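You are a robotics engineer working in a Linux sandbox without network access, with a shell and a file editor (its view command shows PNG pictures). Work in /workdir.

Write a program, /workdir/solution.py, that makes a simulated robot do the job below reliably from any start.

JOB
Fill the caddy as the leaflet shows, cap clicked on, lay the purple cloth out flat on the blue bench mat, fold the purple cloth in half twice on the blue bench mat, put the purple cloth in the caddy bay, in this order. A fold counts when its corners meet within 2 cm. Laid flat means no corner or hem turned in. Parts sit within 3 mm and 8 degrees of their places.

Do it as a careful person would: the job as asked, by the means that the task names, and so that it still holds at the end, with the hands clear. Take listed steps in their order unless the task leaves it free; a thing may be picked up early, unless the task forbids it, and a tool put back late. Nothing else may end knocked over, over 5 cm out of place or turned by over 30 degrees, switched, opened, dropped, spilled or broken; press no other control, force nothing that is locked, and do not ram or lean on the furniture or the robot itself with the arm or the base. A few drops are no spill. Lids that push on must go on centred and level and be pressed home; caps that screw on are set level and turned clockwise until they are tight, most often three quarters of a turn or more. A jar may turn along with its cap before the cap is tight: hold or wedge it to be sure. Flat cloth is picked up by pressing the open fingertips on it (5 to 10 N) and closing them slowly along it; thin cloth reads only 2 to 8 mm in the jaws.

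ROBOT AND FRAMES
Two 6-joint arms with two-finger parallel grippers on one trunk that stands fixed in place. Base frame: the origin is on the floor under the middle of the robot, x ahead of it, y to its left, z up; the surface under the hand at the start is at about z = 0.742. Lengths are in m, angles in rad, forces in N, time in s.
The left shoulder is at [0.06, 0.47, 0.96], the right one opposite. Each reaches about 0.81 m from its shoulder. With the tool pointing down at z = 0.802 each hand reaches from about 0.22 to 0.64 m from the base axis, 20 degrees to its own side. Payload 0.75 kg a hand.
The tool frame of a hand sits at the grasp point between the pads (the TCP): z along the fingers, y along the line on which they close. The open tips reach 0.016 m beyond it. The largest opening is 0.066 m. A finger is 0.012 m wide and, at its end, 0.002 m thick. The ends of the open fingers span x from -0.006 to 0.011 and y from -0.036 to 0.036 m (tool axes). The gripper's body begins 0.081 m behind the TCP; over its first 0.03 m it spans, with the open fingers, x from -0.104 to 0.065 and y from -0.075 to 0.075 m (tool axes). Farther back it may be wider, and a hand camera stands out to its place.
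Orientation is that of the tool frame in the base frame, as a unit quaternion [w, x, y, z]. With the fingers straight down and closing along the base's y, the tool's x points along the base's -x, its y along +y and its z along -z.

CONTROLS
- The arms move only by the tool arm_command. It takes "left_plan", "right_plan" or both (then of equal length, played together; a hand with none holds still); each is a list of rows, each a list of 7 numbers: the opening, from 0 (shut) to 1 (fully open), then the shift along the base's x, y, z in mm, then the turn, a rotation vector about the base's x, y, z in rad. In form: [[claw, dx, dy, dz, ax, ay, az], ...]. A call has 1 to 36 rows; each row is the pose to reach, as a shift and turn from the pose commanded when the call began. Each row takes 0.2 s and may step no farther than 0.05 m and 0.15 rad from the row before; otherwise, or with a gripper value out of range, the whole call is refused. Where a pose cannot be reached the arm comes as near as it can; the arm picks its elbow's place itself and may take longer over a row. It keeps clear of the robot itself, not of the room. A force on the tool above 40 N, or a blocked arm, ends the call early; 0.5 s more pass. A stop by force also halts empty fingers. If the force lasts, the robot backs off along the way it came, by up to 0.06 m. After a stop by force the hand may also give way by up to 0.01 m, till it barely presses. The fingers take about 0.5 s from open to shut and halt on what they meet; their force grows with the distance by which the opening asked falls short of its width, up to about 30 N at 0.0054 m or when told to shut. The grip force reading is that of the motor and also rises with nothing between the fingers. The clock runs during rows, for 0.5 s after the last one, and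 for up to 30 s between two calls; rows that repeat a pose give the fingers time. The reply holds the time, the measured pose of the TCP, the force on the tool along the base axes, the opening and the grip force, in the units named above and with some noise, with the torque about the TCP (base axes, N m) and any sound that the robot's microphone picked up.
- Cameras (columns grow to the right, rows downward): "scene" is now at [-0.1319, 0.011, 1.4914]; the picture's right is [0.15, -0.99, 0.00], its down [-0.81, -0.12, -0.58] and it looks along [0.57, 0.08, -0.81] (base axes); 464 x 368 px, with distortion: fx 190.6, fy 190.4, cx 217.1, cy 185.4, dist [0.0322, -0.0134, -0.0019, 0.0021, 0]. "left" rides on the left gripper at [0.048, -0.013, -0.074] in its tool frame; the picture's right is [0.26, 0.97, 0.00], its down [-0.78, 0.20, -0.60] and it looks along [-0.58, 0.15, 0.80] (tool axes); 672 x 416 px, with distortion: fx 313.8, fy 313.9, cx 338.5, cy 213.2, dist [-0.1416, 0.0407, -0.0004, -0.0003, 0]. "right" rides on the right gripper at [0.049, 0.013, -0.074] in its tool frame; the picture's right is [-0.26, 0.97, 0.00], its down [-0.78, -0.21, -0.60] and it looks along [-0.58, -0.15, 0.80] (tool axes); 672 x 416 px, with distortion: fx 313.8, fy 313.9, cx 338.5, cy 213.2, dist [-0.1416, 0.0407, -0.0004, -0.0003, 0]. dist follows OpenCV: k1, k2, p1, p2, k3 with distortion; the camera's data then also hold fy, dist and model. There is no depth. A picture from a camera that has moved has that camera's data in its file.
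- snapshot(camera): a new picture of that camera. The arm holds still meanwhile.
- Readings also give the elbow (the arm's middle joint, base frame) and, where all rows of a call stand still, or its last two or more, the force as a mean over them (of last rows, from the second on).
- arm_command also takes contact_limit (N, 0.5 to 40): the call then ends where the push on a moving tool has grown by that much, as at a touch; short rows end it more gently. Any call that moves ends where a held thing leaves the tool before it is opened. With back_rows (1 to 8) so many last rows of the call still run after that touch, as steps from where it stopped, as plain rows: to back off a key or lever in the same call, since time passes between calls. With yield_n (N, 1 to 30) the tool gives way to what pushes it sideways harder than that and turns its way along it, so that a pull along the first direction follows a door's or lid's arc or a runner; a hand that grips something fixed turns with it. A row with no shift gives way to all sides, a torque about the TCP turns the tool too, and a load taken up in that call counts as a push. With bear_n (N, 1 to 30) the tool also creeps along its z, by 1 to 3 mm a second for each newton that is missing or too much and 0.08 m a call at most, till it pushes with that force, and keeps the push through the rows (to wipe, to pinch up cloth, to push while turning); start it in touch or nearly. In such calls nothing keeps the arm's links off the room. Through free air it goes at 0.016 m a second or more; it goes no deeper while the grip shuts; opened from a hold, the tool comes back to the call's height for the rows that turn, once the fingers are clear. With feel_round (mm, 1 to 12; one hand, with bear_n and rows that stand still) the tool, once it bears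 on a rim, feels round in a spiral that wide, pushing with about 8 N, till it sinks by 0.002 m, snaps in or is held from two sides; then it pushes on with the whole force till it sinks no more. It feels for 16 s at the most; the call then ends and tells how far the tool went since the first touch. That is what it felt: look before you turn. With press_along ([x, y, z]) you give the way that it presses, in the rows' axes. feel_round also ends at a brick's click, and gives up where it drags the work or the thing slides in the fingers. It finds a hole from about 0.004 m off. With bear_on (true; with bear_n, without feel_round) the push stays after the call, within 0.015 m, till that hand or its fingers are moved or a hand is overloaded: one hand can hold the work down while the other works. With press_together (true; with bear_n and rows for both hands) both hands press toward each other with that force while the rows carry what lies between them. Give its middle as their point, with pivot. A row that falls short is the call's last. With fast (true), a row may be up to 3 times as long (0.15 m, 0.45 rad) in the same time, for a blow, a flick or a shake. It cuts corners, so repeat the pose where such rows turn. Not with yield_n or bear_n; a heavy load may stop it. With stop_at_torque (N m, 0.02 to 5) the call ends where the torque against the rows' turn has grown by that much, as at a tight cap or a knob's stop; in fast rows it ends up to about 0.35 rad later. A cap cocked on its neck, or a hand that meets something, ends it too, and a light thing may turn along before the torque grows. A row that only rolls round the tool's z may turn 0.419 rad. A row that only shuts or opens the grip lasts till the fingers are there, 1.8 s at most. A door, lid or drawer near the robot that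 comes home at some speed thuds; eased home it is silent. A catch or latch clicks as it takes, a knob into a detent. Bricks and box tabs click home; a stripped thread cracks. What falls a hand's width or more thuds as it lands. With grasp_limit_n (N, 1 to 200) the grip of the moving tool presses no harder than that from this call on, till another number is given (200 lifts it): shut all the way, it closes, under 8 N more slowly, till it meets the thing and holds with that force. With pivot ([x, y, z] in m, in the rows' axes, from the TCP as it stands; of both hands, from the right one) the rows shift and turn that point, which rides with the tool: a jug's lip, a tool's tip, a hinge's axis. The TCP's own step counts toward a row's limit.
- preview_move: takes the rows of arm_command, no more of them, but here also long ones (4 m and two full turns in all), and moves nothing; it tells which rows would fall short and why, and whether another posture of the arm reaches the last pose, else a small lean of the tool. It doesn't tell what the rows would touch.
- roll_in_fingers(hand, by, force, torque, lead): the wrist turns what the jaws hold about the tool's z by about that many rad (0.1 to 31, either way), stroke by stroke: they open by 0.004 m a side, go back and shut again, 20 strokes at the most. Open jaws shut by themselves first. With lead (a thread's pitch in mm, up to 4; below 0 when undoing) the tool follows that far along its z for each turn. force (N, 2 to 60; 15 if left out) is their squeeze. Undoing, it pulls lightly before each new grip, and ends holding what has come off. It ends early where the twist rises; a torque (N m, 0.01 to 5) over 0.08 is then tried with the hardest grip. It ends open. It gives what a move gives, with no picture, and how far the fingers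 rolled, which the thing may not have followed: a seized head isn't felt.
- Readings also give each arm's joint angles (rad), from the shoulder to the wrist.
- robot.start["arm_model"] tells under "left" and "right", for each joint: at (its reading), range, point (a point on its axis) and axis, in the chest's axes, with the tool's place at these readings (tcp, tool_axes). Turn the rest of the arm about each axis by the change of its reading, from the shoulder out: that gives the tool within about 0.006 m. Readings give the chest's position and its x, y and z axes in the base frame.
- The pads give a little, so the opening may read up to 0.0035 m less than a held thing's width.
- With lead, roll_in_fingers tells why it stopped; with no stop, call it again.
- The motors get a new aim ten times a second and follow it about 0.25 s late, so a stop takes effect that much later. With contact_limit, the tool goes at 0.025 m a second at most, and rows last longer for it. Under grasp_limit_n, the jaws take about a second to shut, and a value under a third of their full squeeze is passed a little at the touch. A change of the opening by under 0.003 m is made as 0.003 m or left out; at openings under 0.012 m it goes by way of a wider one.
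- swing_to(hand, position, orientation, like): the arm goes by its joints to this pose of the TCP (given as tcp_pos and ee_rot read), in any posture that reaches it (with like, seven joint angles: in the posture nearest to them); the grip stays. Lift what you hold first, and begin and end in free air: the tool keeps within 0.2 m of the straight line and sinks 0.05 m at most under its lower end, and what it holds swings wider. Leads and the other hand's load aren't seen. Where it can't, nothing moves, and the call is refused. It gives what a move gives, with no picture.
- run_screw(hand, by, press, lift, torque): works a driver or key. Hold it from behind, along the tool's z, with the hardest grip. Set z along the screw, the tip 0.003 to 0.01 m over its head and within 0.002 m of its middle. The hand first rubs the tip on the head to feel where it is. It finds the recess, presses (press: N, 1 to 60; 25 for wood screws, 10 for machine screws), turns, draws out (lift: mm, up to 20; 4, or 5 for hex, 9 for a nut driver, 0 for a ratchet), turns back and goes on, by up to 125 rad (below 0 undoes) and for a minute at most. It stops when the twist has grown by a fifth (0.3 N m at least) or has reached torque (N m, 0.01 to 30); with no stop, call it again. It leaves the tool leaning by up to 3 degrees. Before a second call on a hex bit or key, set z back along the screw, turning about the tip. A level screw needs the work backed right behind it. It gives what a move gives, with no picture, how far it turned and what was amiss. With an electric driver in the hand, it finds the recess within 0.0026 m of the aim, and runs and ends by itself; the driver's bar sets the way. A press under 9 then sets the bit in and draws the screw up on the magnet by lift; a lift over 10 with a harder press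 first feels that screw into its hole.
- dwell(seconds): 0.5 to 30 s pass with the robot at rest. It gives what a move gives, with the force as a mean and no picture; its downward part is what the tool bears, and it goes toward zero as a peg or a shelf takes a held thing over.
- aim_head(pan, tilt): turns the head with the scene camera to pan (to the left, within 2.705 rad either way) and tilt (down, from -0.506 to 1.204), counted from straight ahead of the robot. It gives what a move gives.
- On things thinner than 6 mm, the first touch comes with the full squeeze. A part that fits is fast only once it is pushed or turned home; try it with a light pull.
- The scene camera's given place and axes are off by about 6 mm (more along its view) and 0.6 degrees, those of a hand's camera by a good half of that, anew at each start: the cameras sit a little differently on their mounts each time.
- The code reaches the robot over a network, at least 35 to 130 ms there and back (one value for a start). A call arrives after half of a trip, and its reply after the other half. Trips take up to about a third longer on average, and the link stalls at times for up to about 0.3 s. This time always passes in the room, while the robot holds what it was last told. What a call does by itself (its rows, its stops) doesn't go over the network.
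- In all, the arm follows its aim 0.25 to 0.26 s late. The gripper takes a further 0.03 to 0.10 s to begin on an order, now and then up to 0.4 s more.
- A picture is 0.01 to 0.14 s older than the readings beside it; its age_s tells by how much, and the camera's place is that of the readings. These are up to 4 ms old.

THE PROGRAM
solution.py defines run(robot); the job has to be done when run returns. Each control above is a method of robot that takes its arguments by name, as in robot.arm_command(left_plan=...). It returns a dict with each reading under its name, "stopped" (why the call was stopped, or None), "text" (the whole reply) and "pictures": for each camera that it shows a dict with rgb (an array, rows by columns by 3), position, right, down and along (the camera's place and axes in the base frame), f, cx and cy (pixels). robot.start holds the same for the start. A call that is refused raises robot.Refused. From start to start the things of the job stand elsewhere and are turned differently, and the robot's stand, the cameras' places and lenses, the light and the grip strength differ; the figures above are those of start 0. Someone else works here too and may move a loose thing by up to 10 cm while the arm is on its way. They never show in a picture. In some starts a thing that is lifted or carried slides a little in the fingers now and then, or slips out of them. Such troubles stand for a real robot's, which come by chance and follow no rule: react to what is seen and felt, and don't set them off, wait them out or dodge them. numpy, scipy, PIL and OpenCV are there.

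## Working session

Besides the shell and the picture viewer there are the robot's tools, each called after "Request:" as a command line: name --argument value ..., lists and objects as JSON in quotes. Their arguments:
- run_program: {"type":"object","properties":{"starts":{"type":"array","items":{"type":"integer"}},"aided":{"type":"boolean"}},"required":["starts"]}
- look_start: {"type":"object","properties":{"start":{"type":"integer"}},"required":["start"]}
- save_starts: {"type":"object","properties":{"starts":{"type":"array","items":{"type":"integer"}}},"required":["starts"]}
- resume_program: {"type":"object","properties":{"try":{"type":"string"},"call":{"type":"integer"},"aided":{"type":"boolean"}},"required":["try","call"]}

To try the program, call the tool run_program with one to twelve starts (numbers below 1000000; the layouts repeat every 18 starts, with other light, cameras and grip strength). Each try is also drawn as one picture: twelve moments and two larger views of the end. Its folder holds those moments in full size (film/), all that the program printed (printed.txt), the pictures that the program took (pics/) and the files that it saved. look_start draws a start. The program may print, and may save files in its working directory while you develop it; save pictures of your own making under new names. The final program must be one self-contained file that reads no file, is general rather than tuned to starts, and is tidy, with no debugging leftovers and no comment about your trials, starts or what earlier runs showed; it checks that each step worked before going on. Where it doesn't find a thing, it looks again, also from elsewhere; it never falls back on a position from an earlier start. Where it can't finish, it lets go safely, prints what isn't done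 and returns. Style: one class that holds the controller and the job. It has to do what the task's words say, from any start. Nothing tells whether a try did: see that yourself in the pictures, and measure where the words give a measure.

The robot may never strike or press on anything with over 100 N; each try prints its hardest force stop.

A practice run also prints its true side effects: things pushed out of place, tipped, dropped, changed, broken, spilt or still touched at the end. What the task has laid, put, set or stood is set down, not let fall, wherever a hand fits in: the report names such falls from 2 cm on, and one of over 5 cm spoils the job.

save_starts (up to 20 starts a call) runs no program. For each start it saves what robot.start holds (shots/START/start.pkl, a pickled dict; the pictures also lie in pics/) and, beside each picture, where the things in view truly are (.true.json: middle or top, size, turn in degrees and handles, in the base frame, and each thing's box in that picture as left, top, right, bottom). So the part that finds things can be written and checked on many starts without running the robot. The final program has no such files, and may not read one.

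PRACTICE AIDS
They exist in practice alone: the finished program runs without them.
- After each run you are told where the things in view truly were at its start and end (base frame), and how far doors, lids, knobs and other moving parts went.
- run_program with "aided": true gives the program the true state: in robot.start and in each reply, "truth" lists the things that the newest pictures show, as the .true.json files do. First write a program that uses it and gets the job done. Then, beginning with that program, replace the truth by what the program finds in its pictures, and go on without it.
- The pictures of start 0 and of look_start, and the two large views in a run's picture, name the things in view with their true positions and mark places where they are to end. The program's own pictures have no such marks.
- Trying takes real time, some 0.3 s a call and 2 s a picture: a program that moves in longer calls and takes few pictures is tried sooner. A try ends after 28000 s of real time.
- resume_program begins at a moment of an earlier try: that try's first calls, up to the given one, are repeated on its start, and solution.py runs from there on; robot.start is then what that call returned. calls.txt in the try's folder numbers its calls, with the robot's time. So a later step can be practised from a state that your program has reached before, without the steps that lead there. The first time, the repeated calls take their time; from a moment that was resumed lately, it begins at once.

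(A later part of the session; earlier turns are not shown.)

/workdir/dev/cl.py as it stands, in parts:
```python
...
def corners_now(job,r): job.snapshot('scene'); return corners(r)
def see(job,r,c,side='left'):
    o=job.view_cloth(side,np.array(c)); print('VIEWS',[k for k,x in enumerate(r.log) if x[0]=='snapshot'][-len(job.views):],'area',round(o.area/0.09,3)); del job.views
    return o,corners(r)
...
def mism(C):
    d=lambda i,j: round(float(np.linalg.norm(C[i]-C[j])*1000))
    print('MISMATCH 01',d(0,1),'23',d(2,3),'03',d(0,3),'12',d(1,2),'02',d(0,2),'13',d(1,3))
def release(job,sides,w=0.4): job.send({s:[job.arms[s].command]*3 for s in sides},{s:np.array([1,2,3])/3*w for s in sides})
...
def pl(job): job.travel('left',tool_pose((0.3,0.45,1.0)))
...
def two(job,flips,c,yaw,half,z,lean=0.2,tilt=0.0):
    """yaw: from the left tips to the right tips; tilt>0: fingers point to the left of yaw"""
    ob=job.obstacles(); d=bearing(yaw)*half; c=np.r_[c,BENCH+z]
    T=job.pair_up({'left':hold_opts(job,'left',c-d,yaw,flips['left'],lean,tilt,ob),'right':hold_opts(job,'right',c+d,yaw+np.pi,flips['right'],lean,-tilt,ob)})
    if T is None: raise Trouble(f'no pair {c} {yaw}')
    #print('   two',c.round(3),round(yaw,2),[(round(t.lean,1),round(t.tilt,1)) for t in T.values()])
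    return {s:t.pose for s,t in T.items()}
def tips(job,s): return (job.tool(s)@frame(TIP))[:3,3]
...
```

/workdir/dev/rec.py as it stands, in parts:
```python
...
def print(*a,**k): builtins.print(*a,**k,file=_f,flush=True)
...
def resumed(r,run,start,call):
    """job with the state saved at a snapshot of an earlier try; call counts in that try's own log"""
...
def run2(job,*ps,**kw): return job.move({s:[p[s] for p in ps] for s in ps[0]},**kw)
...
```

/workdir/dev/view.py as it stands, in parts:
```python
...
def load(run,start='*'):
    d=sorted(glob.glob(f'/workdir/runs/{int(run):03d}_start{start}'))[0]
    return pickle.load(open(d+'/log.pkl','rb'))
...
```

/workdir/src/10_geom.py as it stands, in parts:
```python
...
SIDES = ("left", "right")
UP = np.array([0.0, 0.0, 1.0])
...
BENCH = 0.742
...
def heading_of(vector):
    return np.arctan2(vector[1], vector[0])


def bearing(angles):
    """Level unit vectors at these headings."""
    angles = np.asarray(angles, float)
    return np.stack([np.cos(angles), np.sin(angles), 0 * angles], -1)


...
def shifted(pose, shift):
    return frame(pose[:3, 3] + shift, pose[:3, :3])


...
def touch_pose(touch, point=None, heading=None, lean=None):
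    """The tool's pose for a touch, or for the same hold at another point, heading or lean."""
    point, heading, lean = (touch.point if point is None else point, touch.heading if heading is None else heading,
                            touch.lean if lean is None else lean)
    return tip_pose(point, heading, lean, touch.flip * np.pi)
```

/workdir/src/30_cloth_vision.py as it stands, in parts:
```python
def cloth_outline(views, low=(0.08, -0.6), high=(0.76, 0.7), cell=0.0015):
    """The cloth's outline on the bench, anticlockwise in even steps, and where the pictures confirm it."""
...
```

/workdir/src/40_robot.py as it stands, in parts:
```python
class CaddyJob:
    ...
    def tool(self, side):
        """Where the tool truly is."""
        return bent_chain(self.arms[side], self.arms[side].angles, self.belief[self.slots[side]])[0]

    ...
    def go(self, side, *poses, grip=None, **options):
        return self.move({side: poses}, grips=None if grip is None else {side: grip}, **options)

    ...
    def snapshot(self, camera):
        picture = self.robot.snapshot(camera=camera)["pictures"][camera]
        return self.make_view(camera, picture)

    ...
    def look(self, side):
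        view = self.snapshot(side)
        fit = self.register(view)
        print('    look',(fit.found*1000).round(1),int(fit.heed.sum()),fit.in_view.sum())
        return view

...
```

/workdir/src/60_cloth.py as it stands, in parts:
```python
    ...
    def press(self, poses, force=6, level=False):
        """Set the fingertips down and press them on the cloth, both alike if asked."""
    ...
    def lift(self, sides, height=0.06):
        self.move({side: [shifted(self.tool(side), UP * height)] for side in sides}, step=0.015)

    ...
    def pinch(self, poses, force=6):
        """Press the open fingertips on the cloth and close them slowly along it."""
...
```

```bash
cd /workdir; cat src/30_cloth_vision.py src/60_cloth.py dev/rec.py dev/cl.py dev/e17.py dev/mk.sh dev/sh.sh dev/view.py
```

```text
def cloth_outline(views, low=(0.08, -0.6), high=(0.76, 0.7), cell=0.0015):
    """The cloth's outline on the bench, anticlockwise in even steps, and where the pictures confirm it."""
    grid = ground_grid(low, high, cell, BENCH + 0.002)
    cloth, bare = 0.0, 0.0
    for view in views:
        pixels = project(view, grid)
        weight = sample(view.clear, pixels) * (0.3 / np.linalg.norm(grid - view.pose[:3, 3], axis=-1)) ** 3
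        purple = sample(view.maps["purple"], pixels)
        cloth = cloth + weight * purple
        bare = bare + weight * (1 - purple) * sample(np.maximum(view.maps["mat"], view.maps["light"]), pixels)
    mask = (cloth > 1.2 * bare + 0.01).astype(np.uint8)
    contours = cv2.findContours(cv2.morphologyEx(mask, cv2.MORPH_OPEN, np.ones((3, 3), np.uint8)),
                                cv2.RETR_EXTERNAL, cv2.CHAIN_APPROX_NONE)[0]
    contour = max(contours, key=cv2.contourArea, default=None)
    if contour is None or cv2.contourArea(contour) * cell ** 2 < 0.001:
        return None
    points = gaussian_filter1d(contour[:, 0, ::-1] * cell + low, 1.0, axis=0, mode="wrap")
    lengths = np.r_[0, np.cumsum(np.linalg.norm(np.roll(points, -1, 0) - points, axis=1))]
    points = np.transpose([np.interp(np.arange(0, lengths[-1], STITCH), lengths[:-1], values, period=lengths[-1])
                           for values in points.T])
    along = unit(np.roll(points, -2, 0) - np.roll(points, 2, 0))
    outward = np.c_[along[:, 1], -along[:, 0]]
    seen = sample(bare.astype(np.float32), ((points + 0.005 * outward - low) / cell)[:, ::-1]) > 0.01
    return SimpleNamespace(points=points + cell / 2 * outward, seen=seen, area=cv2.contourArea(contour) * cell ** 2,
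                           centre=np.argwhere(cv2.drawContours(0 * mask, [contour], 0, 1, -1)).mean(0) * cell + low)


def cloth_corners(outline):
    """The points of an outline that may be corners, best first, each with its hems' directions and straight lengths."""
    points, count = outline.points, len(outline.points)
    ahead, behind = unit(np.roll(points, -6, 0) - points), unit(np.roll(points, 6, 0) - points)
    bend = np.pi - np.arctan2(cross(ahead, behind), np.sum(ahead * behind, 1)) % (2 * np.pi)
    corners = []
    for index in np.flatnonzero((bend > 0.8) & (bend == maximum_filter1d(bend, 11, mode="wrap"))):
        hems, runs, anchors = [], [], []
        for way in (1, -1):
            stretch = points[(index + way * np.arange(2, count // 2)) % count]
            seen = np.cumprod(outline.seen[(index + way * np.arange(2, count // 2)) % count])
            run = 6
            while run < seen.sum() and np.abs(cross(stretch[:run] - stretch[0], unit(stretch[run] - stretch[0]))).max() < 0.0025:
                run += 1
            near = stretch[:min(run - 1, 20)]
            direction = np.linalg.svd(near - near.mean(0))[2][0]
            hems.append(direction * np.sign(direction @ (near[-1] - near[0])))
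            runs.append((run + 2) * STITCH * seen[5])
            anchors.append(near.mean(0))
        angle = np.arctan2(cross(*hems), hems[0] @ hems[1])
        if not 0.35 < angle < 2.3:
            continue
        point = anchors[0] + hems[0] * cross(anchors[1] - anchors[0], hems[1]) / cross(*hems)
        blunt = np.linalg.norm(point - points[index])
        score = (np.exp(-((angle - np.pi / 2) / 0.3) ** 2 / 2) * ramp(blunt, 0.012, 0.003)
                 * np.prod(0.3 + 0.7 * ramp(np.array(runs), 0.015, 0.06)))
        corners.append(SimpleNamespace(point=point if blunt < 0.005 else points[index], index=index, hems=np.array(hems),
                                       runs=np.array(runs), angle=angle, score=score, inward=unit(hems[0] + hems[1])))
    return sorted(corners, key=lambda corner: -corner.score)

    # ------------------------------------------------------------ the cloth

    def survey_left(self):
        """Learn how the left arm truly stands."""
        x, y = self.belief[33:35]
        views = []
        for ahead, aside, height, heading, lean in ((0.0, 0.62, 1.0, -0.8, 0.1), (0.0, 0.5, 1.0, 0.1, -0.1),
                                                     (0.0, 0.3, 1.0, -1.2, 0.3), (-0.02, 0.26, 0.95, -0.7, 0.1)):
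            self.travel("left", tool_pose((x + ahead, y + aside, height), heading, lean))
            views.append(self.snapshot("left"))
        self.fit_mount("left", views)
        for view in views[::-1]:
            fit = self.register(view)
            print('    left',(fit.found*1000).round(1),int(fit.heed.sum()),fit.in_view.sum())

    def viewpoint(self, side, points, swings):
        """The pose from which the hand's camera sees most of these points on the bench, and steeply."""
        arm, points = self.arms[side], np.c_[points, np.full(len(points), BENCH)]
        lens = self.make_view(side, arm.first_picture)
        clear = cv2.erode(finger_mask(lens, arm.mount, OPENING, 4), np.ones((21, 21), np.uint8), borderValue=0)
        centre, options = (points.min(0) + points.max(0)) / 2, []
        for swing, lean, rise, height in product(swings, np.arange(-0.3, 0.6, 0.1), (0.1, 0.3), (0.27, 0.33, 0.39)):
            camera = tool_pose((0, 0, 0), self.heading(side, centre) + swing, lean) @ arm.mount
            ray = camera[:3, :3] @ (0, -rise, 1)
            camera = frame(centre + ray * height / ray[2], camera[:3, :3])
            past_trunk = points[:, 0] + (camera[0, 3] - points[:, 0]) * (TRUNK_TOP - BENCH) / height > TRUNK_FRONT + 0.015
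            shown = sample(clear, project(lens, points, camera)) * past_trunk
            options.append((shown.mean() - 0.4 * np.linalg.norm(ray[:2] / ray[2]), camera @ np.linalg.inv(arm.mount)))
        obstacles = self.obstacles()
        for _, pose in sorted(options, key=lambda option: -option[0]):
            if self.reaches(side, pose) and self.clearance(obstacles, hand_points(OPENING), [pose]) > 0.025:
                return pose
        raise Trouble("there is no way to look at the cloth")

    def view_cloth(self, side, centre):
        """Take pictures of the cloth from above until its whole outline is seen."""
        views, wanted = [], centre + 0.16 * bearing(np.arange(24) * np.pi / 12)[:, :2]
        for swings in ((-0.7, -0.4), (0.4, 0.7), *[np.arange(-1.2, 1.3, 0.4)] * 2):
            self.travel(side, self.viewpoint(side, wanted, swings), grip=1.0)
            views.append(self.look(side))
            outline = cloth_outline(views)
            if outline is None or (len(views) > 1 and outline.seen.mean() > 0.99):
                break
            unseen = outline.points[~outline.seen]
            wanted = np.vstack([outline.points[::8 if len(views) == 1 else 40], unseen, unseen + 0.03 * unit(unseen - outline.centre)])
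        self.views = views
        return outline

    def touches(self, side, point, heading, height=BENCH + 0.002, stroke=(0, 0), gap=PINCH):
        """The ways to set the fingertips on a point, closing across a heading, and draw them along; the handiest first."""
        obstacles, points, found = self.obstacles(), hand_points(gap), []
        for flip in (0, 1):
            for lean in np.arange(-0.6, 0.65, 0.1):
                touch = SimpleNamespace(flip=flip, lean=lean, point=np.r_[point[:2], height], heading=heading)
                touch.pose = touch_pose(touch)
                way = [shifted(touch.pose, lift) for lift in (UP * 0.07, UP * 0.004, (*stroke, 0.004), (*stroke, 0.07))]
                if self.reaches(side, *way):
                    room = self.clearance(obstacles, points, way, 0.035)
                    touch.cost = (abs(lean - 0.1 * (-1) ** flip) + 0.15 * abs(posture(self.arms[side], touch.pose)[5])
                                  + 2 * ramp(room, 0.011, 0.003))
                    found += [touch] * int(room > 0.003)
        return sorted(found, key=lambda touch: touch.cost)

    @staticmethod
    def pair_up(options):
        """The handiest touches of both hands that leave room between them."""
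        points = hand_points(PINCH)
        for left, right in sorted(product(options["left"], options["right"]), key=lambda pair: pair[0].cost + pair[1].cost):
            if cKDTree(carry(left.pose, points)).query(carry(right.pose, points))[0].min() > 0.025:
                return {"left": left, "right": right}
        return None

    def bear(self, changes, grips=None, force=6):
        """Keep the fingertips pressed down through rows of shifts and turns about them."""
        commands = {}
        for side, rows in changes.items():
            arm = self.arms[side]
            tips = chain(arm, arm.command)[0] @ frame(TIP)
            commands[side] = [joint_angles(arm, nudge(tips, row) @ frame(-TIP), arm.command)[0] for row in rows]
        return self.send(commands, grips, bear_n=force, press_along=[0, 0, -1])

    def press(self, poses, force=6, level=False):
        """Set the fingertips down and press them on the cloth, both alike if asked."""
        self.move({side: [shifted(pose, UP * 0.006)] for side, pose in poses.items()}, step=0.015)
        self.bear({side: np.zeros((6, 6)) for side in poses}, force=force)
        for _ in range(3 * level):
            axes = {side: self.tool(side)[:3, 1] for side in poses}
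            turns = {side: np.cross(UP, axis) * (axis[2] + 0.004 * np.sign(axis[2]))
                     for side, axis in axes.items() if abs(axis[2]) > 0.007}
            if turns:
                self.bear({side: [np.r_[0, 0, 0, change]] * 3 for side, change in turns.items()}, force=force)
        print('    pressed',[(difference(pose,self.tool(side))*1000).round(1) for side,pose in poses.items()])

    def lift(self, sides, height=0.06):
        self.move({side: [shifted(self.tool(side), UP * height)] for side in sides}, step=0.015)

    def close_up(self, side, corner):
        """A corner as the hand's camera shows it from close by, placed as the arm's readings see it."""
        view = self.look(side)
        view.pose = self.tool(side) @ self.arms[side].mount
        outline = cloth_outline([view], corner.point - 0.12, corner.point + 0.12, 0.001)
        near = [found for found in (cloth_corners(outline) if outline else [])
                if np.linalg.norm(found.point - corner.point) < 0.022 and found.inward @ corner.inward > 0.85]
        print('    close',[((found.point-corner.point)*1000).round(1) for found in near])
        return near[0] if near else corner

    def pinch(self, poses, force=6):
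        """Press the open fingertips on the cloth and close them slowly along it."""
        self.press(poses, force, level=True)
        for _ in range(4):
            gaps = {side: self.gap(side) for side in poses}
            count = int(max(gaps.values()) / 0.0045) + 1
            grips = {side: np.r_[np.linspace(gap / OPENING, 0, count + 1)[1:], 0] for side, gap in gaps.items()}
            if self.bear({side: np.zeros((count + 1, 6)) for side in poses}, grips, force):
                break
        print('    pinched',[((difference(pose,self.tool(side))*1000).round(1),self.gap(side)) for side,pose in poses.items()])
        self.lift(poses, 0.03)

    def spread(self, poses, shifts, width=PINCH, force=3):
        """Set pinched cloth down and open the fingers slowly along it, so that the ridge lies flat again."""
        self.press(poses, force, level=True)
        shares = np.linspace(0, 1, int(width / 0.0045) + 2)[1:]
        self.bear({side: np.outer(shares, np.r_[shifts[side], np.zeros(4)]) for side in poses},
                  dict.fromkeys(poses, shares * width / OPENING), force)
        self.lift(poses, 0.07)

# ---- development harness
import pickle, time, builtins
np.set_printoptions(precision=4,suppress=True,linewidth=200)
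_f=open('log.txt','w')
def print(*a,**k): builtins.print(*a,**k,file=_f,flush=True)
def dumps_state(job):
    d={k:v for k,v in vars(job).items() if k not in('robot','reading','views')}
    d['arms']={h:SimpleNamespace(**{k:v for k,v in vars(a).items() if k!='first_picture'}) for h,a in job.arms.items()}
    return pickle.dumps(d)
class Rec:
    def __init__(s,robot):
        s.robot=robot; s.start=robot.start; s.Refused=robot.Refused; s.log=[]; s.truth={}; s.job=None; s.keep('start',{},robot.start)
    def keep(s,name,kw,r):
        for t in r.get('truth') or []: s.truth[t['name']]=t
        r=dict(r)
        if 'pictures' in r: r['pictures']={c:dict(p,rgb=cv2.imencode('.png',np.ascontiguousarray(p['rgb'][...,::-1]))[1].tobytes()) for c,p in r['pictures'].items()}
        if s.job is not None: r['state']=dumps_state(s.job)
        s.log.append((name,kw,r))
    def __getattr__(s,name):
        def f(**kw):
            t=time.time(); r=getattr(s.robot,name)(**kw); r['wall']=time.time()-t
            s.keep(name,kw,r)
            if 'clock' in r:
                keys=('clock','left_','right_','chest','head pan')
                extra=' | '.join(l for l in r['text'].split('\n') if not l.startswith(keys) and 'joints allow' not in l)
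                hs=[h for h in SIDES if h+'_plan' in kw]
                print(f"  #{len(s.log)-1} t={r['clock']} {name}",*[f"{h[0]} n={len(kw[h+'_plan'])} p={r[h+'_tcp_pos']} F={r[h+'_contact_force']} gap={r[h+'_finger_gap']} gf={r[h+'_finger_force']}" for h in hs],{k:v for k,v in kw.items() if not k.endswith('_plan')} or '',f"w={r['wall']:.1f}",extra[:300])
            else: print(f"  #{len(s.log)-1} {name} {kw if name=='snapshot' else ''}")
            return r
        return f
    def save(s): pickle.dump(s.log,open('log.pkl','wb'))
def run(robot):
    r=Rec(robot)
    try: main(r)
    except Exception:
        import traceback; traceback.print_exc(file=_f); builtins.print(traceback.format_exc()[-600:])
    finally: r.save()
_B=[[0.642,-0.187],[0.648,-0.327],[0.667,-0.368],[0.497,-0.221],[0.631,-0.42],[0.647,-0.424],[0.472,-0.297],[0.524,-0.116],[0.514,-0.4],[0.522,-0.335],[0.729,-0.419],[0.661,-0.244],[0.5,-0.089],[0.531,-0.405],[0.588,-0.456],[0.437,-0.096],[0.549,-0.109],[0.605,-0.136]]
def layout(r): return int(np.argmin(np.linalg.norm(np.array(_B)-r.truth['screen cleaner bottle']['centre'][:2],axis=1)))
def corners(r):
    c=r.truth['purple cloth']; C=np.array(c['own_corners']); print('CLOTH',C.round(3).tolist(),'sides',np.linalg.norm(C-np.roll(C,-1,0),axis=1).round(3),{k:v for k,v in c.items() if k not in('name','centre','corners','own_corners','box')}); return C
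def resumed(r,run,start,call):
    """job with the state saved at a snapshot of an earlier try; call counts in that try's own log"""
    log=pickle.load(open(f'/workdir/runs/{run:03d}_start{start}/log.pkl','rb'))
    job=CaddyJob.__new__(CaddyJob); job.__dict__.update(pickle.loads(log[call][2]['state'])); job.robot=r; r.job=job
    job.reading=next((x[2] for x in log[call::-1] if 'left_tcp_pos' in x[2]))
    first=pickle.load(open(f'/workdir/shots/{start}/start.pkl','rb')) if start<18 else None
    for h,a in job.arms.items(): a.first_picture=first['pictures'][h]
    for x in log[:call+1]:
        for t in x[2].get('truth') or []: r.truth[t['name']]=t
    return job
def reach_pose(job,side,p,lo=0.0,roll=0.0):
    h=job.heading(side,p)
    for lean in np.arange(lo,0.95,0.1):
        pose=tip_pose(p,h,lean,roll)
        if job.reaches(side,pose,shifted(pose,UP*0.06)): return pose
    raise Trouble('unreachable')
def overview(job,r,c,side='left'):
    p=np.array([c[0],c[1],1.08]); h=job.heading(side,p); p-=0.08*bearing(h)
    job.travel(side,tool_pose(p,h,-0.25),grip=1.0); job.look(side); return corners(r)
def level_pose(job,side,p,h):
    for lean in np.arange(0,0.8,0.05):
        pose=tip_pose(np.r_[p[:2],BENCH+0.002],h,lean)
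        if job.reaches(side,pose,shifted(pose,UP*0.05)): print('    lean',round(lean,2)); return pose
    raise Trouble('unreachable')
def run2(job,*ps,**kw): return job.move({s:[p[s] for p in ps] for s in ps[0]},**kw)
SG=(('left',1),('right',-1))
def near(outline,p):
    cs=cloth_corners(outline); c=min(cs,key=lambda c:np.linalg.norm(c.point-p[:2]))
    print('   corner',c.point,'off',((c.point-p[:2])*1000).round(0),'score',round(c.score,2),'runs',c.runs,'rank',[x is c for x in cs].index(True))
    if np.linalg.norm(c.point-p[:2])>0.03: raise Trouble('corner hidden')
    return c
def inside(o,p): return cv2.pointPolygonTest(o.points.astype(np.float32),tuple(map(float,p)),True)
def bopts(job,s,c,right,point=None):
    B=c.hems[int(right)]; A=np.array([-B[1],B[0]])*np.sign(cross(B,c.inward))
    return job.touches(s,c.point+B*(0.008+PINCH/2)+A*0.012,heading_of(A))
def drag(job,r,c,goal,hg,s='left'):
    T=bopts(job,s,c,True)[0]; print('   drag',T.point,round(T.heading,2),T.flip,round(T.lean,1))
    job.travel(s,shifted(T.pose,UP*0.07),grip=PINCH/OPENING); c=job.close_up(s,c)
    T=min(bopts(job,s,c,True),key=lambda t:abs(t.flip-T.flip)+abs(t.lean-T.lean))
    job.pinch({s:T.pose}); job.snapshot(s)
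    out=bearing(hg-np.pi/2)
    E=[e for e in job.touches(s,goal,hg) if e.flip==T.flip][0]; print('   to',E.flip,round(E.lean,1))
    job.go(s,shifted(job.tool(s),UP*0.015),shifted(E.pose,UP*0.025),step=0.02); job.snapshot(s)
    job.spread({s:E.pose},{s:0.03*out[:2]})
def hang(job,r,o,C,cy,x0,ks=(2,3)):
    cs={'right':near(o,C[ks[0]]),'left':near(o,C[ks[1]])}
    def options(s): return bopts(job,s,cs[s],s=='right')
    T=job.pair_up({s:options(s) for s in SIDES})
    print('   pair',[(t.point,round(t.heading,2),t.flip,round(t.lean,1)) for t in T.values()])
    for s in SIDES[::-1]:
        job.travel(s,shifted(T[s].pose,UP*0.07),grip=PINCH/OPENING); cs[s]=job.close_up(s,cs[s])
        T[s]=min(options(s),key=lambda t:abs(t.flip-T[s].flip)+abs(t.lean-T[s].lean))
    job.pinch({s:T[s].pose for s in SIDES})
    for s in SIDES: job.snapshot(s)
    job.T=T; job.lift(SIDES,0.05)
    run2(job,both(job,cy,x0+0.13,0.93,0.3,0.125),both(job,cy,x0+0.0,1.01,0.2),step=0.03); job.snapshot('scene'); corners(r)
def both(job,cy,x,z,lean=0.0,half=0.136,tilt=0.0):
    return {s:nudge(touch_pose(job.T[s],(x,cy+sg*half,z),-sg*np.pi/2,lean)@frame(TIP),np.r_[0,0,0,0,-tilt,0])@frame(-TIP) for s,sg in SG}
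def lay(job,r,cy,x0,tilt=0.6,half=0.138,h=0.028):
    xe=x0+0.3-0.045
    end={s:[e for e in job.touches(s,(xe,cy+sg*half),-sg*np.pi/2) if e.flip==job.T[s].flip][0] for s,sg in SG}
    lean=max(e.lean for e in end.values())
    run2(job,both(job,cy,x0-0.01,0.985,0.2),both(job,cy,xe-0.04,BENCH+0.065,lean,half,tilt),both(job,cy,xe,BENCH+h,lean,half,tilt),step=0.02); corners_now(job,r)
    job.send({s:[job.arms[s].command]*4 for s in SIDES},{s:np.array([0.12,0.24,0.36,0.48]) for s in SIDES}); corners_now(job,r)
    job.lift(SIDES,0.07)
def corners_now(job,r): job.snapshot('scene'); return corners(r)
def see(job,r,c,side='left'):
    o=job.view_cloth(side,np.array(c)); print('VIEWS',[k for k,x in enumerate(r.log) if x[0]=='snapshot'][-len(job.views):],'area',round(o.area/0.09,3)); del job.views
    return o,corners(r)
def place(job):
    mat=job.belief[30:32]; return np.clip(0,mat[1]+0.09,mat[1]+0.18), mat[0]-0.29+0.008
def slide(job,pts,shifts,heads,force=5):
    T={s:job.touches(s,pts[s],heads[s],stroke=shifts[s],gap=0.0) for s in pts}
    T=job.pair_up(T) if len(T)==2 else {s:t[0] for s,t in T.items()}
    print('   slide',[(t.point,round(t.heading,2),t.flip,round(t.lean,1)) for t in T.values()])
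    for s in T: job.travel(s,shifted(T[s].pose,UP*0.06),grip=0.0)
    job.press({s:t.pose for s,t in T.items()},force)
    n=int(max(np.linalg.norm(v) for v in shifts.values())/0.006)+1
    job.bear({s:np.outer(np.linspace(0,1,n+1)[1:],np.r_[shifts[s],np.zeros(4)]) for s in T},force=force)
    job.lift(T,0.07)
def pk(job): job.travel('right',tool_pose((0.3,-0.45,1.0)))
def hem_near(job,s,p):
    view=job.look(s); view.pose=job.tool(s)@job.arms[s].mount
    o=cloth_outline([view],p-0.12,p+0.12,0.001); P=o.points[o.seen]
    return P[np.argmin(np.linalg.norm(P-p,axis=1))]
def etest(job,r,s,p,inw,opening,outside,force=6,tilt=0.0):
    inw=np.array(inw,float); h=heading_of(inw)+np.pi/2
    h=h if np.cos(h-job.heading(s,p))>0 else h-np.pi
    T=job.touches(s,p+inw*(opening/2-outside),h)[0]
    job.travel(s,shifted(T.pose,UP*0.06),grip=opening/OPENING)
    q=hem_near(job,s,p); print('TEST',s,opening,outside,'hem',q,'gap',job.gap(s))
    pose=touch_pose(T,np.r_[q+inw*(job.gap(s)/2-outside),BENCH+0.002])
    job.press({s:pose},force,level=True); job.snapshot(s)
    count=int(job.gap(s)/0.0045)+1
    job.bear({s:np.zeros((count+2,6))},{s:np.r_[np.linspace(job.gap(s)/OPENING,0,count+1)[1:],0,0]},force)
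    job.lift([s],0.045); job.snapshot(s)
    job.go(s,shifted(pose,UP*0.008),step=0.015)
    job.send({s:[job.arms[s].command]*3},{s:np.array([0.12,0.24,0.36])}); job.lift([s],0.06); job.snapshot(s)
def mism(C):
    d=lambda i,j: round(float(np.linalg.norm(C[i]-C[j])*1000))
    print('MISMATCH 01',d(0,1),'23',d(2,3),'03',d(0,3),'12',d(1,2),'02',d(0,2),'13',d(1,3))
def release(job,sides,w=0.4): job.send({s:[job.arms[s].command]*3 for s in sides},{s:np.array([1,2,3])/3*w for s in sides})
def fold1(job,r,o,C,cy,xs=0.28,tilt=-0.3,h=0.015):
    P=np.array([near(o,c).point for c in C]); mid={'left':(P[0]+P[3])/2,'right':(P[1]+P[2])/2}
    u=unit(mid['left']-mid['right'])
    T=job.pair_up({s:job.touches(s,mid[s]-sg*u*0.014,heading_of(-sg*u)) for s,sg in SG}); job.T=T
    print('   pair',[(t.point,round(t.heading,2),t.flip,round(t.lean,1)) for t in T.values()])
    for s in SIDES[::-1]: job.travel(s,shifted(T[s].pose,UP*0.07),grip=PINCH/OPENING)
    job.pinch({s:T[s].pose for s in SIDES})
    for s in SIDES: job.snapshot(s)
    half=np.linalg.norm(T['left'].point-T['right'].point)/2
    run2(job,both(job,cy,T['left'].point[0],BENCH+0.16,0.1,half),both(job,cy,xs,BENCH+0.16,0.1,half),step=0.02); mism(corners_now(job,r))
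    for s in SIDES: job.snapshot(s)
    run2(job,both(job,cy,xs+0.02,BENCH+0.125,0.1,half),both(job,cy,xs+0.12,BENCH+0.04,0.1,half,tilt),both(job,cy,xs+0.16,BENCH+h,0.1,half,tilt),step=0.015); mism(corners_now(job,r))
    release(job,SIDES); job.lift(SIDES,0.07)
def rect(o):
    (c,(w,h),a)=cv2.minAreaRect(o.points.astype(np.float32)); a=np.radians(a)+(np.pi/2 if h>w else 0)
    u=bearing(a)[:2]; u=u*np.sign(u[1]); print('   rect',np.round(c,4),round(max(w,h),3),round(min(w,h),3),u); return np.array(c),u
def one(T,p,h,lean,tilt): return nudge(touch_pose(T,p,h,lean)@frame(TIP),np.r_[0,0,0,tilt*bearing(h)])@frame(-TIP)
def fold2(job,r,o,off=0.0,force=6,s='right',tilt=0.3,h=0.015):
    c,u=rect(o); v=np.array([u[1],-u[0]])
    T=job.touches(s,c+off*v,heading_of(v))[0]; job.T2=T; print('   T',T.point,round(T.heading,2),T.flip,round(T.lean,1))
    job.travel(s,shifted(T.pose,UP*0.07),grip=PINCH/OPENING)
    job.pinch({s:T.pose},force); job.snapshot(s)
    x,y=T.point[:2]; P=lambda dy,z,t=0.0: one(T,(x,y+dy,BENCH+z),0.0,T.lean,t)
    job.go(s,P(0,0.16),P(0.08,0.16),step=0.02); mism(corners_now(job,r)); job.snapshot(s)
    job.go(s,P(0.06,0.125),P(-0.04,0.04,tilt),P(-0.08,h,tilt),step=0.015); mism(corners_now(job,r))
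    release(job,[s]); job.lift([s],0.07)
def pl(job): job.travel('left',tool_pose((0.3,0.45,1.0)))
def ptest(job,r,s,p,h,force,lift=0.10):
    T=job.touches(s,np.array(p),h)[0]
    job.travel(s,shifted(T.pose,UP*0.07),grip=PINCH/OPENING)
    job.pinch({s:T.pose},force); job.snapshot(s)
    job.lift([s],lift); job.snapshot(s); mism(corners(r)); return T
def hold_pose(point,heading,flip,lean,tilt):
    return frame(point,turn(UP*heading)@turn((tilt,0,0)))@tip_pose((0,0,0),0,lean,flip*np.pi)
def hold_opts(job,s,point,heading,flip,lean=0.2,tilt=0.0,obstacles=None,n=25):
    O=[(abs(l-lean)+1.5*abs(t-tilt),l,t) for l in np.arange(-0.6,0.75,0.1) for t in np.arange(-0.7,0.75,0.1)]; out=[]; pts=hand_points(0.01)
    for c,l,t in sorted(O):
        pose=hold_pose(point,heading,flip,l,t)
        if job.reaches(s,pose) and job.clearance(obstacles,pts,[shifted(pose,UP*0.01)])>0.012:
            out.append(SimpleNamespace(cost=c,pose=pose,lean=l,tilt=t))
            if len(out)>=n: break
    return out
def two(job,flips,c,yaw,half,z,lean=0.2,tilt=0.0):
    """yaw: from the left tips to the right tips; tilt>0: fingers point to the left of yaw"""
    ob=job.obstacles(); d=bearing(yaw)*half; c=np.r_[c,BENCH+z]
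    T=job.pair_up({'left':hold_opts(job,'left',c-d,yaw,flips['left'],lean,tilt,ob),'right':hold_opts(job,'right',c+d,yaw+np.pi,flips['right'],lean,-tilt,ob)})
    if T is None: raise Trouble(f'no pair {c} {yaw}')
    #print('   two',c.round(3),round(yaw,2),[(round(t.lean,1),round(t.tilt,1)) for t in T.values()])
    return {s:t.pose for s,t in T.items()}
def tips(job,s): return (job.tool(s)@frame(TIP))[:3,3]
def lay2(job,r,F,half,a=(0.29,-0.03),Y=-1.2,via=(-0.4,-0.8),look=True):
    d=bearing(Y+np.pi/2)[:2]; a=np.array(a); c=(tips(job,'left')+tips(job,'right'))[:2]/2
    W=[two(job,F,c+(a-c)*(i+1)/(len(via)+1),y,half,0.16,0.3) for i,y in enumerate(via)]+[two(job,F,a,Y,half,0.16,0.3)]
    run2(job,*W,step=0.02); mism(corners_now(job,r))
    run2(job,two(job,F,a+0.02*d,Y,half,0.125,0.3),two(job,F,a+0.12*d,Y,half,0.04,0.3,-0.3),two(job,F,a+0.16*d,Y,half,0.018,0.3,-0.3),step=0.015)
    release(job,SIDES); job.lift(SIDES,0.07); pl(job)
    o,C=see(job,r,a+0.08*d,'right'); mism(C)
def laydown(job,F,half,end,Y,lean,length=0.13,via=2,tilt=-0.3,h=0.018):
    d=bearing(Y+np.pi/2)[:2]; end=np.array(end); a=end-(length+0.03)*d
    l,rr=tips(job,'left'),tips(job,'right'); c=(l+rr)[:2]/2; y0=heading_of(rr-l); H=length+0.03
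    W=[two(job,F,c+(a-c)*i/via,y0+(Y-y0)*i/via,half,H,lean) for i in range(via+1)]
    run2(job,*W,step=0.02); mism(corners_now(job,job.robot))
    run2(job,two(job,F,a+0.02*d,Y,half,length-0.005,lean),two(job,F,end-0.04*d,Y,half,0.04,lean,tilt),two(job,F,end,Y,half,h,lean,tilt),step=0.015)
    release(job,SIDES); job.lift(SIDES,0.07)
def quad(o):
    """corners of a folded sheet: near-left, near-right, far-right, far-left"""
    c,u=rect(o); v=np.array([u[1],-u[0]]); P=o.points-c
    return np.array([o.points[np.argmax(P@(a*v+b*u))] for a,b in((-1,1),(-1,-1),(1,-1),(1,1))]),c,u,v
def main(r):
    job=resumed(r,38,1,21); half=np.linalg.norm(tips(job,'left')-tips(job,'right'))/2; print(half)
    laydown(job,{'left':0,'right':0},half,(0.425,-0.025),-np.pi/2-0.4,0.1); pl(job)
    o,C=see(job,r,(0.36,0),'right'); mism(C)
    Q,c,u,v=quad(o); print(Q)
    M=(Q[2]+Q[3])/2; N=(Q[0]+Q[1])/2; M=M+v*(((o.points-M)@v)[np.abs((o.points-M)@u)<0.03].max()); v=unit(M-N)
    O={'left':job.touches('left',N+v*0.03,heading_of(v)),'right':job.touches('right',M-v*0.014,heading_of(-v))}
    T=job.pair_up(O); print('   pair',[(t.point,round(t.heading,2),t.flip,round(t.lean,1),round(t.cost,2)) for t in T.values()]); job.T=T; job.u,job.v,job.N=u,v,N
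    job.travel('right',shifted(T['right'].pose,UP*0.05),grip=PINCH/OPENING)
    job.pinch({'right':T['right'].pose}); job.lift(['right'],0.025)
    job.travel('left',shifted(T['left'].pose,UP*0.045-np.r_[v,0]*0.02),grip=PINCH/OPENING); job.snapshot('left'); mism(corners(r)); print(tips(job,'right'))
#!/bin/sh
cd /workdir; cat src/*.py dev/rec.py dev/cl.py dev/$1.py > solution.py; python3 -m py_compile solution.py && echo built
#!/bin/sh
# sh.sh RUN START [tail]: the log without plain moves
/workdir/dev/lg.sh $1 $2 999 ${4:-200} | grep -v '^  #[0-9]* t=[0-9.]* [lr] n=[0-9]* p=[^{]*gap=[0-9.]* *$' | grep -v '^    pressed\|^VIEWS\|bear_n.: [0-9]*} *$' | tail -${3:-20}
grep snapshot /workdir/runs/0$1_start$2/log.txt | tr -d "{}'#" | awk '{print $1 substr($4,1,1)}' | tr '\n' ' '; echo
import sys,pickle,cv2,numpy as np,glob
def load(run,start='*'):
    d=sorted(glob.glob(f'/workdir/runs/{int(run):03d}_start{start}'))[0]
    return pickle.load(open(d+'/log.pkl','rb'))
def rgb(p):
    a=p['rgb']
    if isinstance(a,bytes): a=cv2.imdecode(np.frombuffer(a,np.uint8),1)[:,:,::-1].copy()
    return a
def sheet(ims,cols,out,w=None):
    H=max(i.shape[0] for i in ims);W=max(i.shape[1] for i in ims)
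    rows=(len(ims)+cols-1)//cols
    S=np.zeros((rows*H,cols*W,3),np.uint8)
    for k,i in enumerate(ims):
        S[k//cols*H:k//cols*H+i.shape[0],k%cols*W:k%cols*W+i.shape[1]]=i
    if w: S=cv2.resize(S,None,fx=w/S.shape[1],fy=w/S.shape[1],interpolation=cv2.INTER_AREA if w<S.shape[1] else cv2.INTER_CUBIC)
    cv2.imwrite(out,S)
if __name__=='__main__':
    log=load(*sys.argv[1].split(':')); sel=sys.argv[2] if len(sys.argv)>2 else 'all'
    cols=int(sys.argv[3]) if len(sys.argv)>3 else 4
    w=int(sys.argv[4]) if len(sys.argv)>4 else 1800
    ims=[]
    for k,(n,kw,r) in enumerate(log):
        if k==0: continue
        for c,p in r.get('pictures',{}).items():
            ok=sel=='all' or sel==c
            for part in sel.split(','):
                if part[0].isdigit():
                    a=part.split('-'); ok|=int(a[0])<=k<=int(a[-1])
            if not ok: continue
            im=rgb(p)[:,:,::-1].copy()
            if c!='scene': im=cv2.rotate(im,cv2.ROTATE_180)
            else: im=cv2.resize(im[20:260,40:428],(672,416),interpolation=cv2.INTER_CUBIC)
            cv2.putText(im,f'{k} {c}',(5,25),0,0.9,(0,255,255),2)
            ims.append(im)
    sheet(ims,cols,'/workdir/pics/a.png',w)
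```

```bash
cd /workdir; python3 dev/view.py 40:1 8,10,19 3 1500; ls -la pics/a.png
```

```text
-rw-r--r-- 1 agent agent 591181 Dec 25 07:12 pics/a.png
```

View /workdir/pics/a.png

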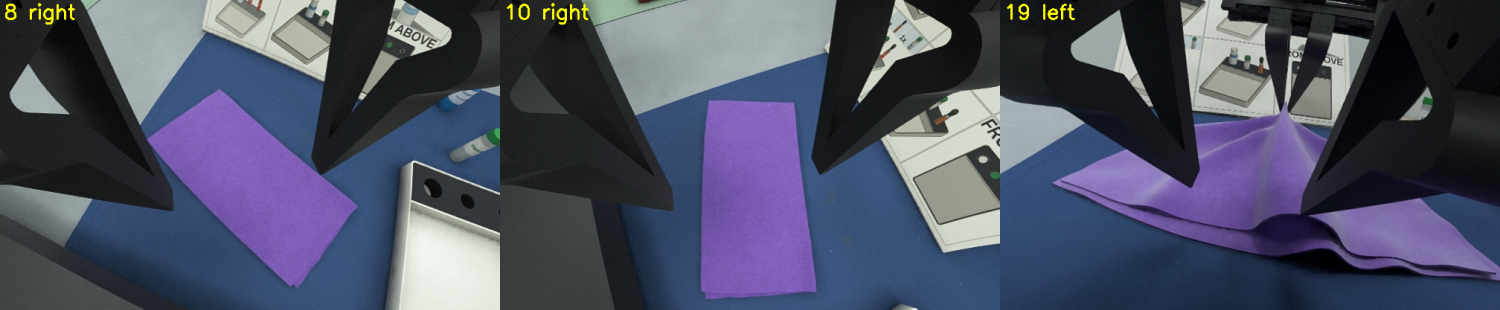

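```bash
cd /workdir; dev/sh.sh 40 1 25; cat dev/lg.sh
```

```text
0.12875277178974817
CLOTH [[0.32, 0.179, 0.773], [0.205, -0.083, 0.769], [0.216, -0.101, 0.771], [0.332, 0.169, 0.773]] sides [0.286 0.021 0.294 0.016] {'top_z': 0.919, 'lies_open': 0.11}
MISMATCH 01 286 23 294 03 16 12 21 02 299 13 282
CLOTH [[0.354, 0.164, 0.744], [0.24, -0.106, 0.746], [0.241, -0.116, 0.743], [0.354, 0.159, 0.743]] sides [0.293 0.01  0.297 0.005] {'top_z': 0.755, 'lies_open': 0.51}
MISMATCH 01 293 23 297 03 5 12 10 02 302 13 288
   rect [ 0.3644 -0.0026] 0.305 0.155 [0.3975 0.9176]
[[ 0.356   0.165 ]
 [ 0.2445 -0.1146]
 [ 0.3756 -0.1682]
 [ 0.4915  0.1012]]
   pair [(([0.3277, 0.0131, 0.744 ]), (-0.41), 0, (0.6), (0.75)), (([ 0.4193, -0.0272,  0.744 ]), (2.73), 1, (0.2), (0.48))]
    pinched [(([ 1.9, -1.1, -1.5, -3.6,  5.4, -6.3]), 0.002)]
CLOTH [[0.366, 0.143, 0.745], [0.268, -0.104, 0.747], [0.265, -0.117, 0.743], [0.365, 0.149, 0.743]] sides [0.266 0.014 0.284 0.006] {'top_z': 0.804, 'lies_open': 0.46}
MISMATCH 01 266 23 284 03 6 12 14 02 279 13 271
[ 0.4238 -0.0264  0.7854]
2s 8r 10r 19l 
#!/bin/sh
# lg.sh RUN START [tail] [width]
grep -v 'snapshot\|travel\|    look' /workdir/runs/0$1_start$2/log.txt | sed 's/, .press_along.: \[0, 0, -1\]//; s/ arm_command//; s/np.float64//g; s/array//g; s/ w=[0-9.]*//; s/ gf=[0-9.]*//g' | tail -${3:-12} | cut -c1-${4:-190}
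```

```bash
cd /workdir; cat >> dev/cl.py <<'EOF'
def laydown2(job,F,half,end,Y,lean,way=1,length=0.13,via=2,tilt=-0.3,h=0.018):
    d=way*bearing(Y+np.pi/2)[:2]; end=np.array(end); a=end-(length+0.03)*d
    l,rr=tips(job,'left'),tips(job,'right'); c=(l+rr)[:2]/2; y0=heading_of(rr-l); H=length+0.03
    W=[two(job,F,c,y0,half,0.07,lean)]+[two(job,F,c+(a-c)*i/via,y0+(Y-y0)*i/via,half,H,lean) for i in range(via+1)]
    run2(job,*W,step=0.02); mism(corners_now(job,job.robot))
    for s in SIDES: job.snapshot(s)
    run2(job,two(job,F,a+0.02*d,Y,half,length-0.005,lean),two(job,F,end-0.04*d,Y,half,0.04,lean,tilt*way),two(job,F,end,Y,half,h,lean,tilt*way),step=0.015)
    mism(corners_now(job,job.robot))
    release(job,SIDES); job.lift(SIDES,0.07)
EOF
cat > dev/e18.py <<'EOF'
def main(r):
    job=resumed(r,40,1,19); u,v,N,T=job.u,job.v,job.N,job.T
    view=job.look('left'); view.pose=job.tool('left')@job.arms['left'].mount
    o=cloth_outline([view],N-0.12,N+0.12,0.001); P=o.points[o.seen]-N
    P=P[(np.abs(P@u)<0.035)&(P@v<0.05)]; print([(int(a*1000),int(b*1000)) for a,b in zip(P[::3]@u,P[::3]@v)])
    d=np.median((P@v)[np.abs(P@u)>0.015]); print('hem',d)
    pose=touch_pose(T['left'],np.r_[N+v*(d+0.007),BENCH+0.002])
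    job.go('left',shifted(pose,UP*0.012-np.r_[v,0]*0.004),step=0.015)
    job.press({'left':pose},6,level=True); job.snapshot('left')
    job.pinch({'left':pose}); job.snapshot('left'); print(tips(job,'left'),tips(job,'right'))
    laydown2(job,{'left':0,'right':1},0.0635,(0.35,-0.10),-0.41,0.5,way=-1); pl(job)
    o,C=see(job,r,(0.37,-0.03),'right'); mism(C)
EOF
dev/mk.sh e18; python3 - <<'EOF'
import json,glob
for s in range(18):
    t=json.load(open(glob.glob(f'/workdir/shots/{s}/pics/*scene*.true.json')[0])) if glob.glob(f'/workdir/shots/{s}/pics/*scene*.true.json') else json.load(open(glob.glob(f'/workdir/shots/{s}/*scene*.true.json')[0]))
    L=t if isinstance(t,list) else t.get('things',t)
    print(s,[(x['name'][:9],[round(v,3) for v in x['centre'][:2]],x.get('yaw',x.get('turn'))) for x in L if 'caddy' in x['name'] and 'socket' not in x['name'] and 'bay' not in x['name'] or 'mat' in x['name'] or 'leaf' in x['name']])
EOF
```

```text
builtTraceback (most recent call last):
  File "<stdin>", line 5, in <module>
KeyError: 'centre'
```

Request:
resume_program --try "040_start1" --call 116 --aided true

```text
start 1: the program ran to its end; ended at 284 s after 25 calls; force stops 0; side effects: none; picture: runs/041_start1/film.png
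truly, at the start (base frame, m): screen cleaner bottle middle [0.648, -0.327, 0.791], turned -80.0 degrees; swab tube middle [0.531, -0.343, 0.784], turned -100.0 degrees; dust brush middle [0.499, -0.453, 0.793], turned -108.0 degrees; spray cap middle [0.611, -0.434, 0.756], turned 99.0 degrees; purple cloth middle [0.441, 0.315, 0.755], its own corners [[0.45, 0.382, 0.748], [0.411, 0.316, 0.741], [0.44, 0.197, 0.741], [0.53, 0.372, 0.741]], 24% lying open; blue bench mat top [0.455, -0.15, 0.742], turned -90.0 degrees; caddy bay top [0.301, -0.335, 0.746], turned -90.0 degrees; cleaning caddy middle [0.335, -0.335, 0.757], turned -90.0 degrees; slim battery middle [0.53, -0.665, 0.756], turned -90.0 degrees
truly, at the end (base frame, m): screen cleaner bottle middle [0.648, -0.327, 0.791], turned -80.0 degrees; swab tube middle [0.531, -0.343, 0.784], turned -100.0 degrees; dust brush middle [0.499, -0.453, 0.793], turned -108.0 degrees; spray cap middle [0.611, -0.434, 0.756], turned 99.0 degrees; purple cloth middle [0.373, -0.049, 0.751], its own corners [[0.336, 0.046, 0.745], [0.346, 0.025, 0.743], [0.359, 0.049, 0.743], [0.33, 0.045, 0.743]], 26% lying open; blue bench mat top [0.455, -0.15, 0.742], turned -90.0 degrees; caddy bay top [0.301, -0.335, 0.746], turned -90.0 degrees; red scrap tray middle [0.38, 0.57, 0.754], turned -90.0 degrees; cleaning caddy middle [0.335, -0.335, 0.757], turned -90.0 degrees; leaflet middle [0.69, -0.021, 0.875], turned -98.0 degrees; grey bumper middle [0.314, 0.795, 0.771], turned -90.0 degrees; phone bezel middle [0.38, 0.795, 0.77], turned -90.0 degrees; cracked display middle [0.38, 0.795, 0.768], turned -90.0 degrees; rugged phone body middle [0.38, 0.795, 0.763], turned -90.0 degrees
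```

```bash
cd /workdir; dev/sh.sh 41 1 25; python3 dev/view.py 41:1 1-30 3 1500
```

```text
[(33, 2), (27, 2), (21, 3), (15, 3), (9, 3), (3, 3), (-2, 4), (-8, 5), (-14, 6), (-20, 7), (-25, 6), (-32, 7)]
hem 0.0048314370794346854
    pinched [(([  5.9,  -4.1,   2.1,  -8. , -30.3,   5.8]), 0.0021)]
[0.3167 0.0186 0.7579] [ 0.4246 -0.0261  0.7883]
CLOTH [[0.36, 0.079, 0.78], [0.358, 0.045, 0.769], [0.357, 0.051, 0.755], [0.351, 0.081, 0.781]] sides [0.036 0.015 0.04  0.009] {'top_z': 0.919, 'lies_open': 0.11}
MISMATCH 01 36 23 40 03 9 12 15 02 38 13 39
CLOTH [[0.333, 0.043, 0.749], [0.346, 0.025, 0.743], [0.356, 0.046, 0.743], [0.327, 0.041, 0.745]] sides [0.023 0.023 0.029 0.007] {'top_z': 0.789, 'lies_open': 0.24}
MISMATCH 01 23 23 29 03 7 12 23 02 24 13 25
CLOTH [[0.336, 0.046, 0.745], [0.346, 0.025, 0.743], [0.359, 0.049, 0.743], [0.33, 0.045, 0.743]] sides [0.023 0.027 0.029 0.006] {'top_z': 0.786, 'lies_open': 0.26}
MISMATCH 01 23 23 29 03 6 12 27 02 23 13 26
1l 6l 12l 14s 15l 16r 18s 23r 25r 
```

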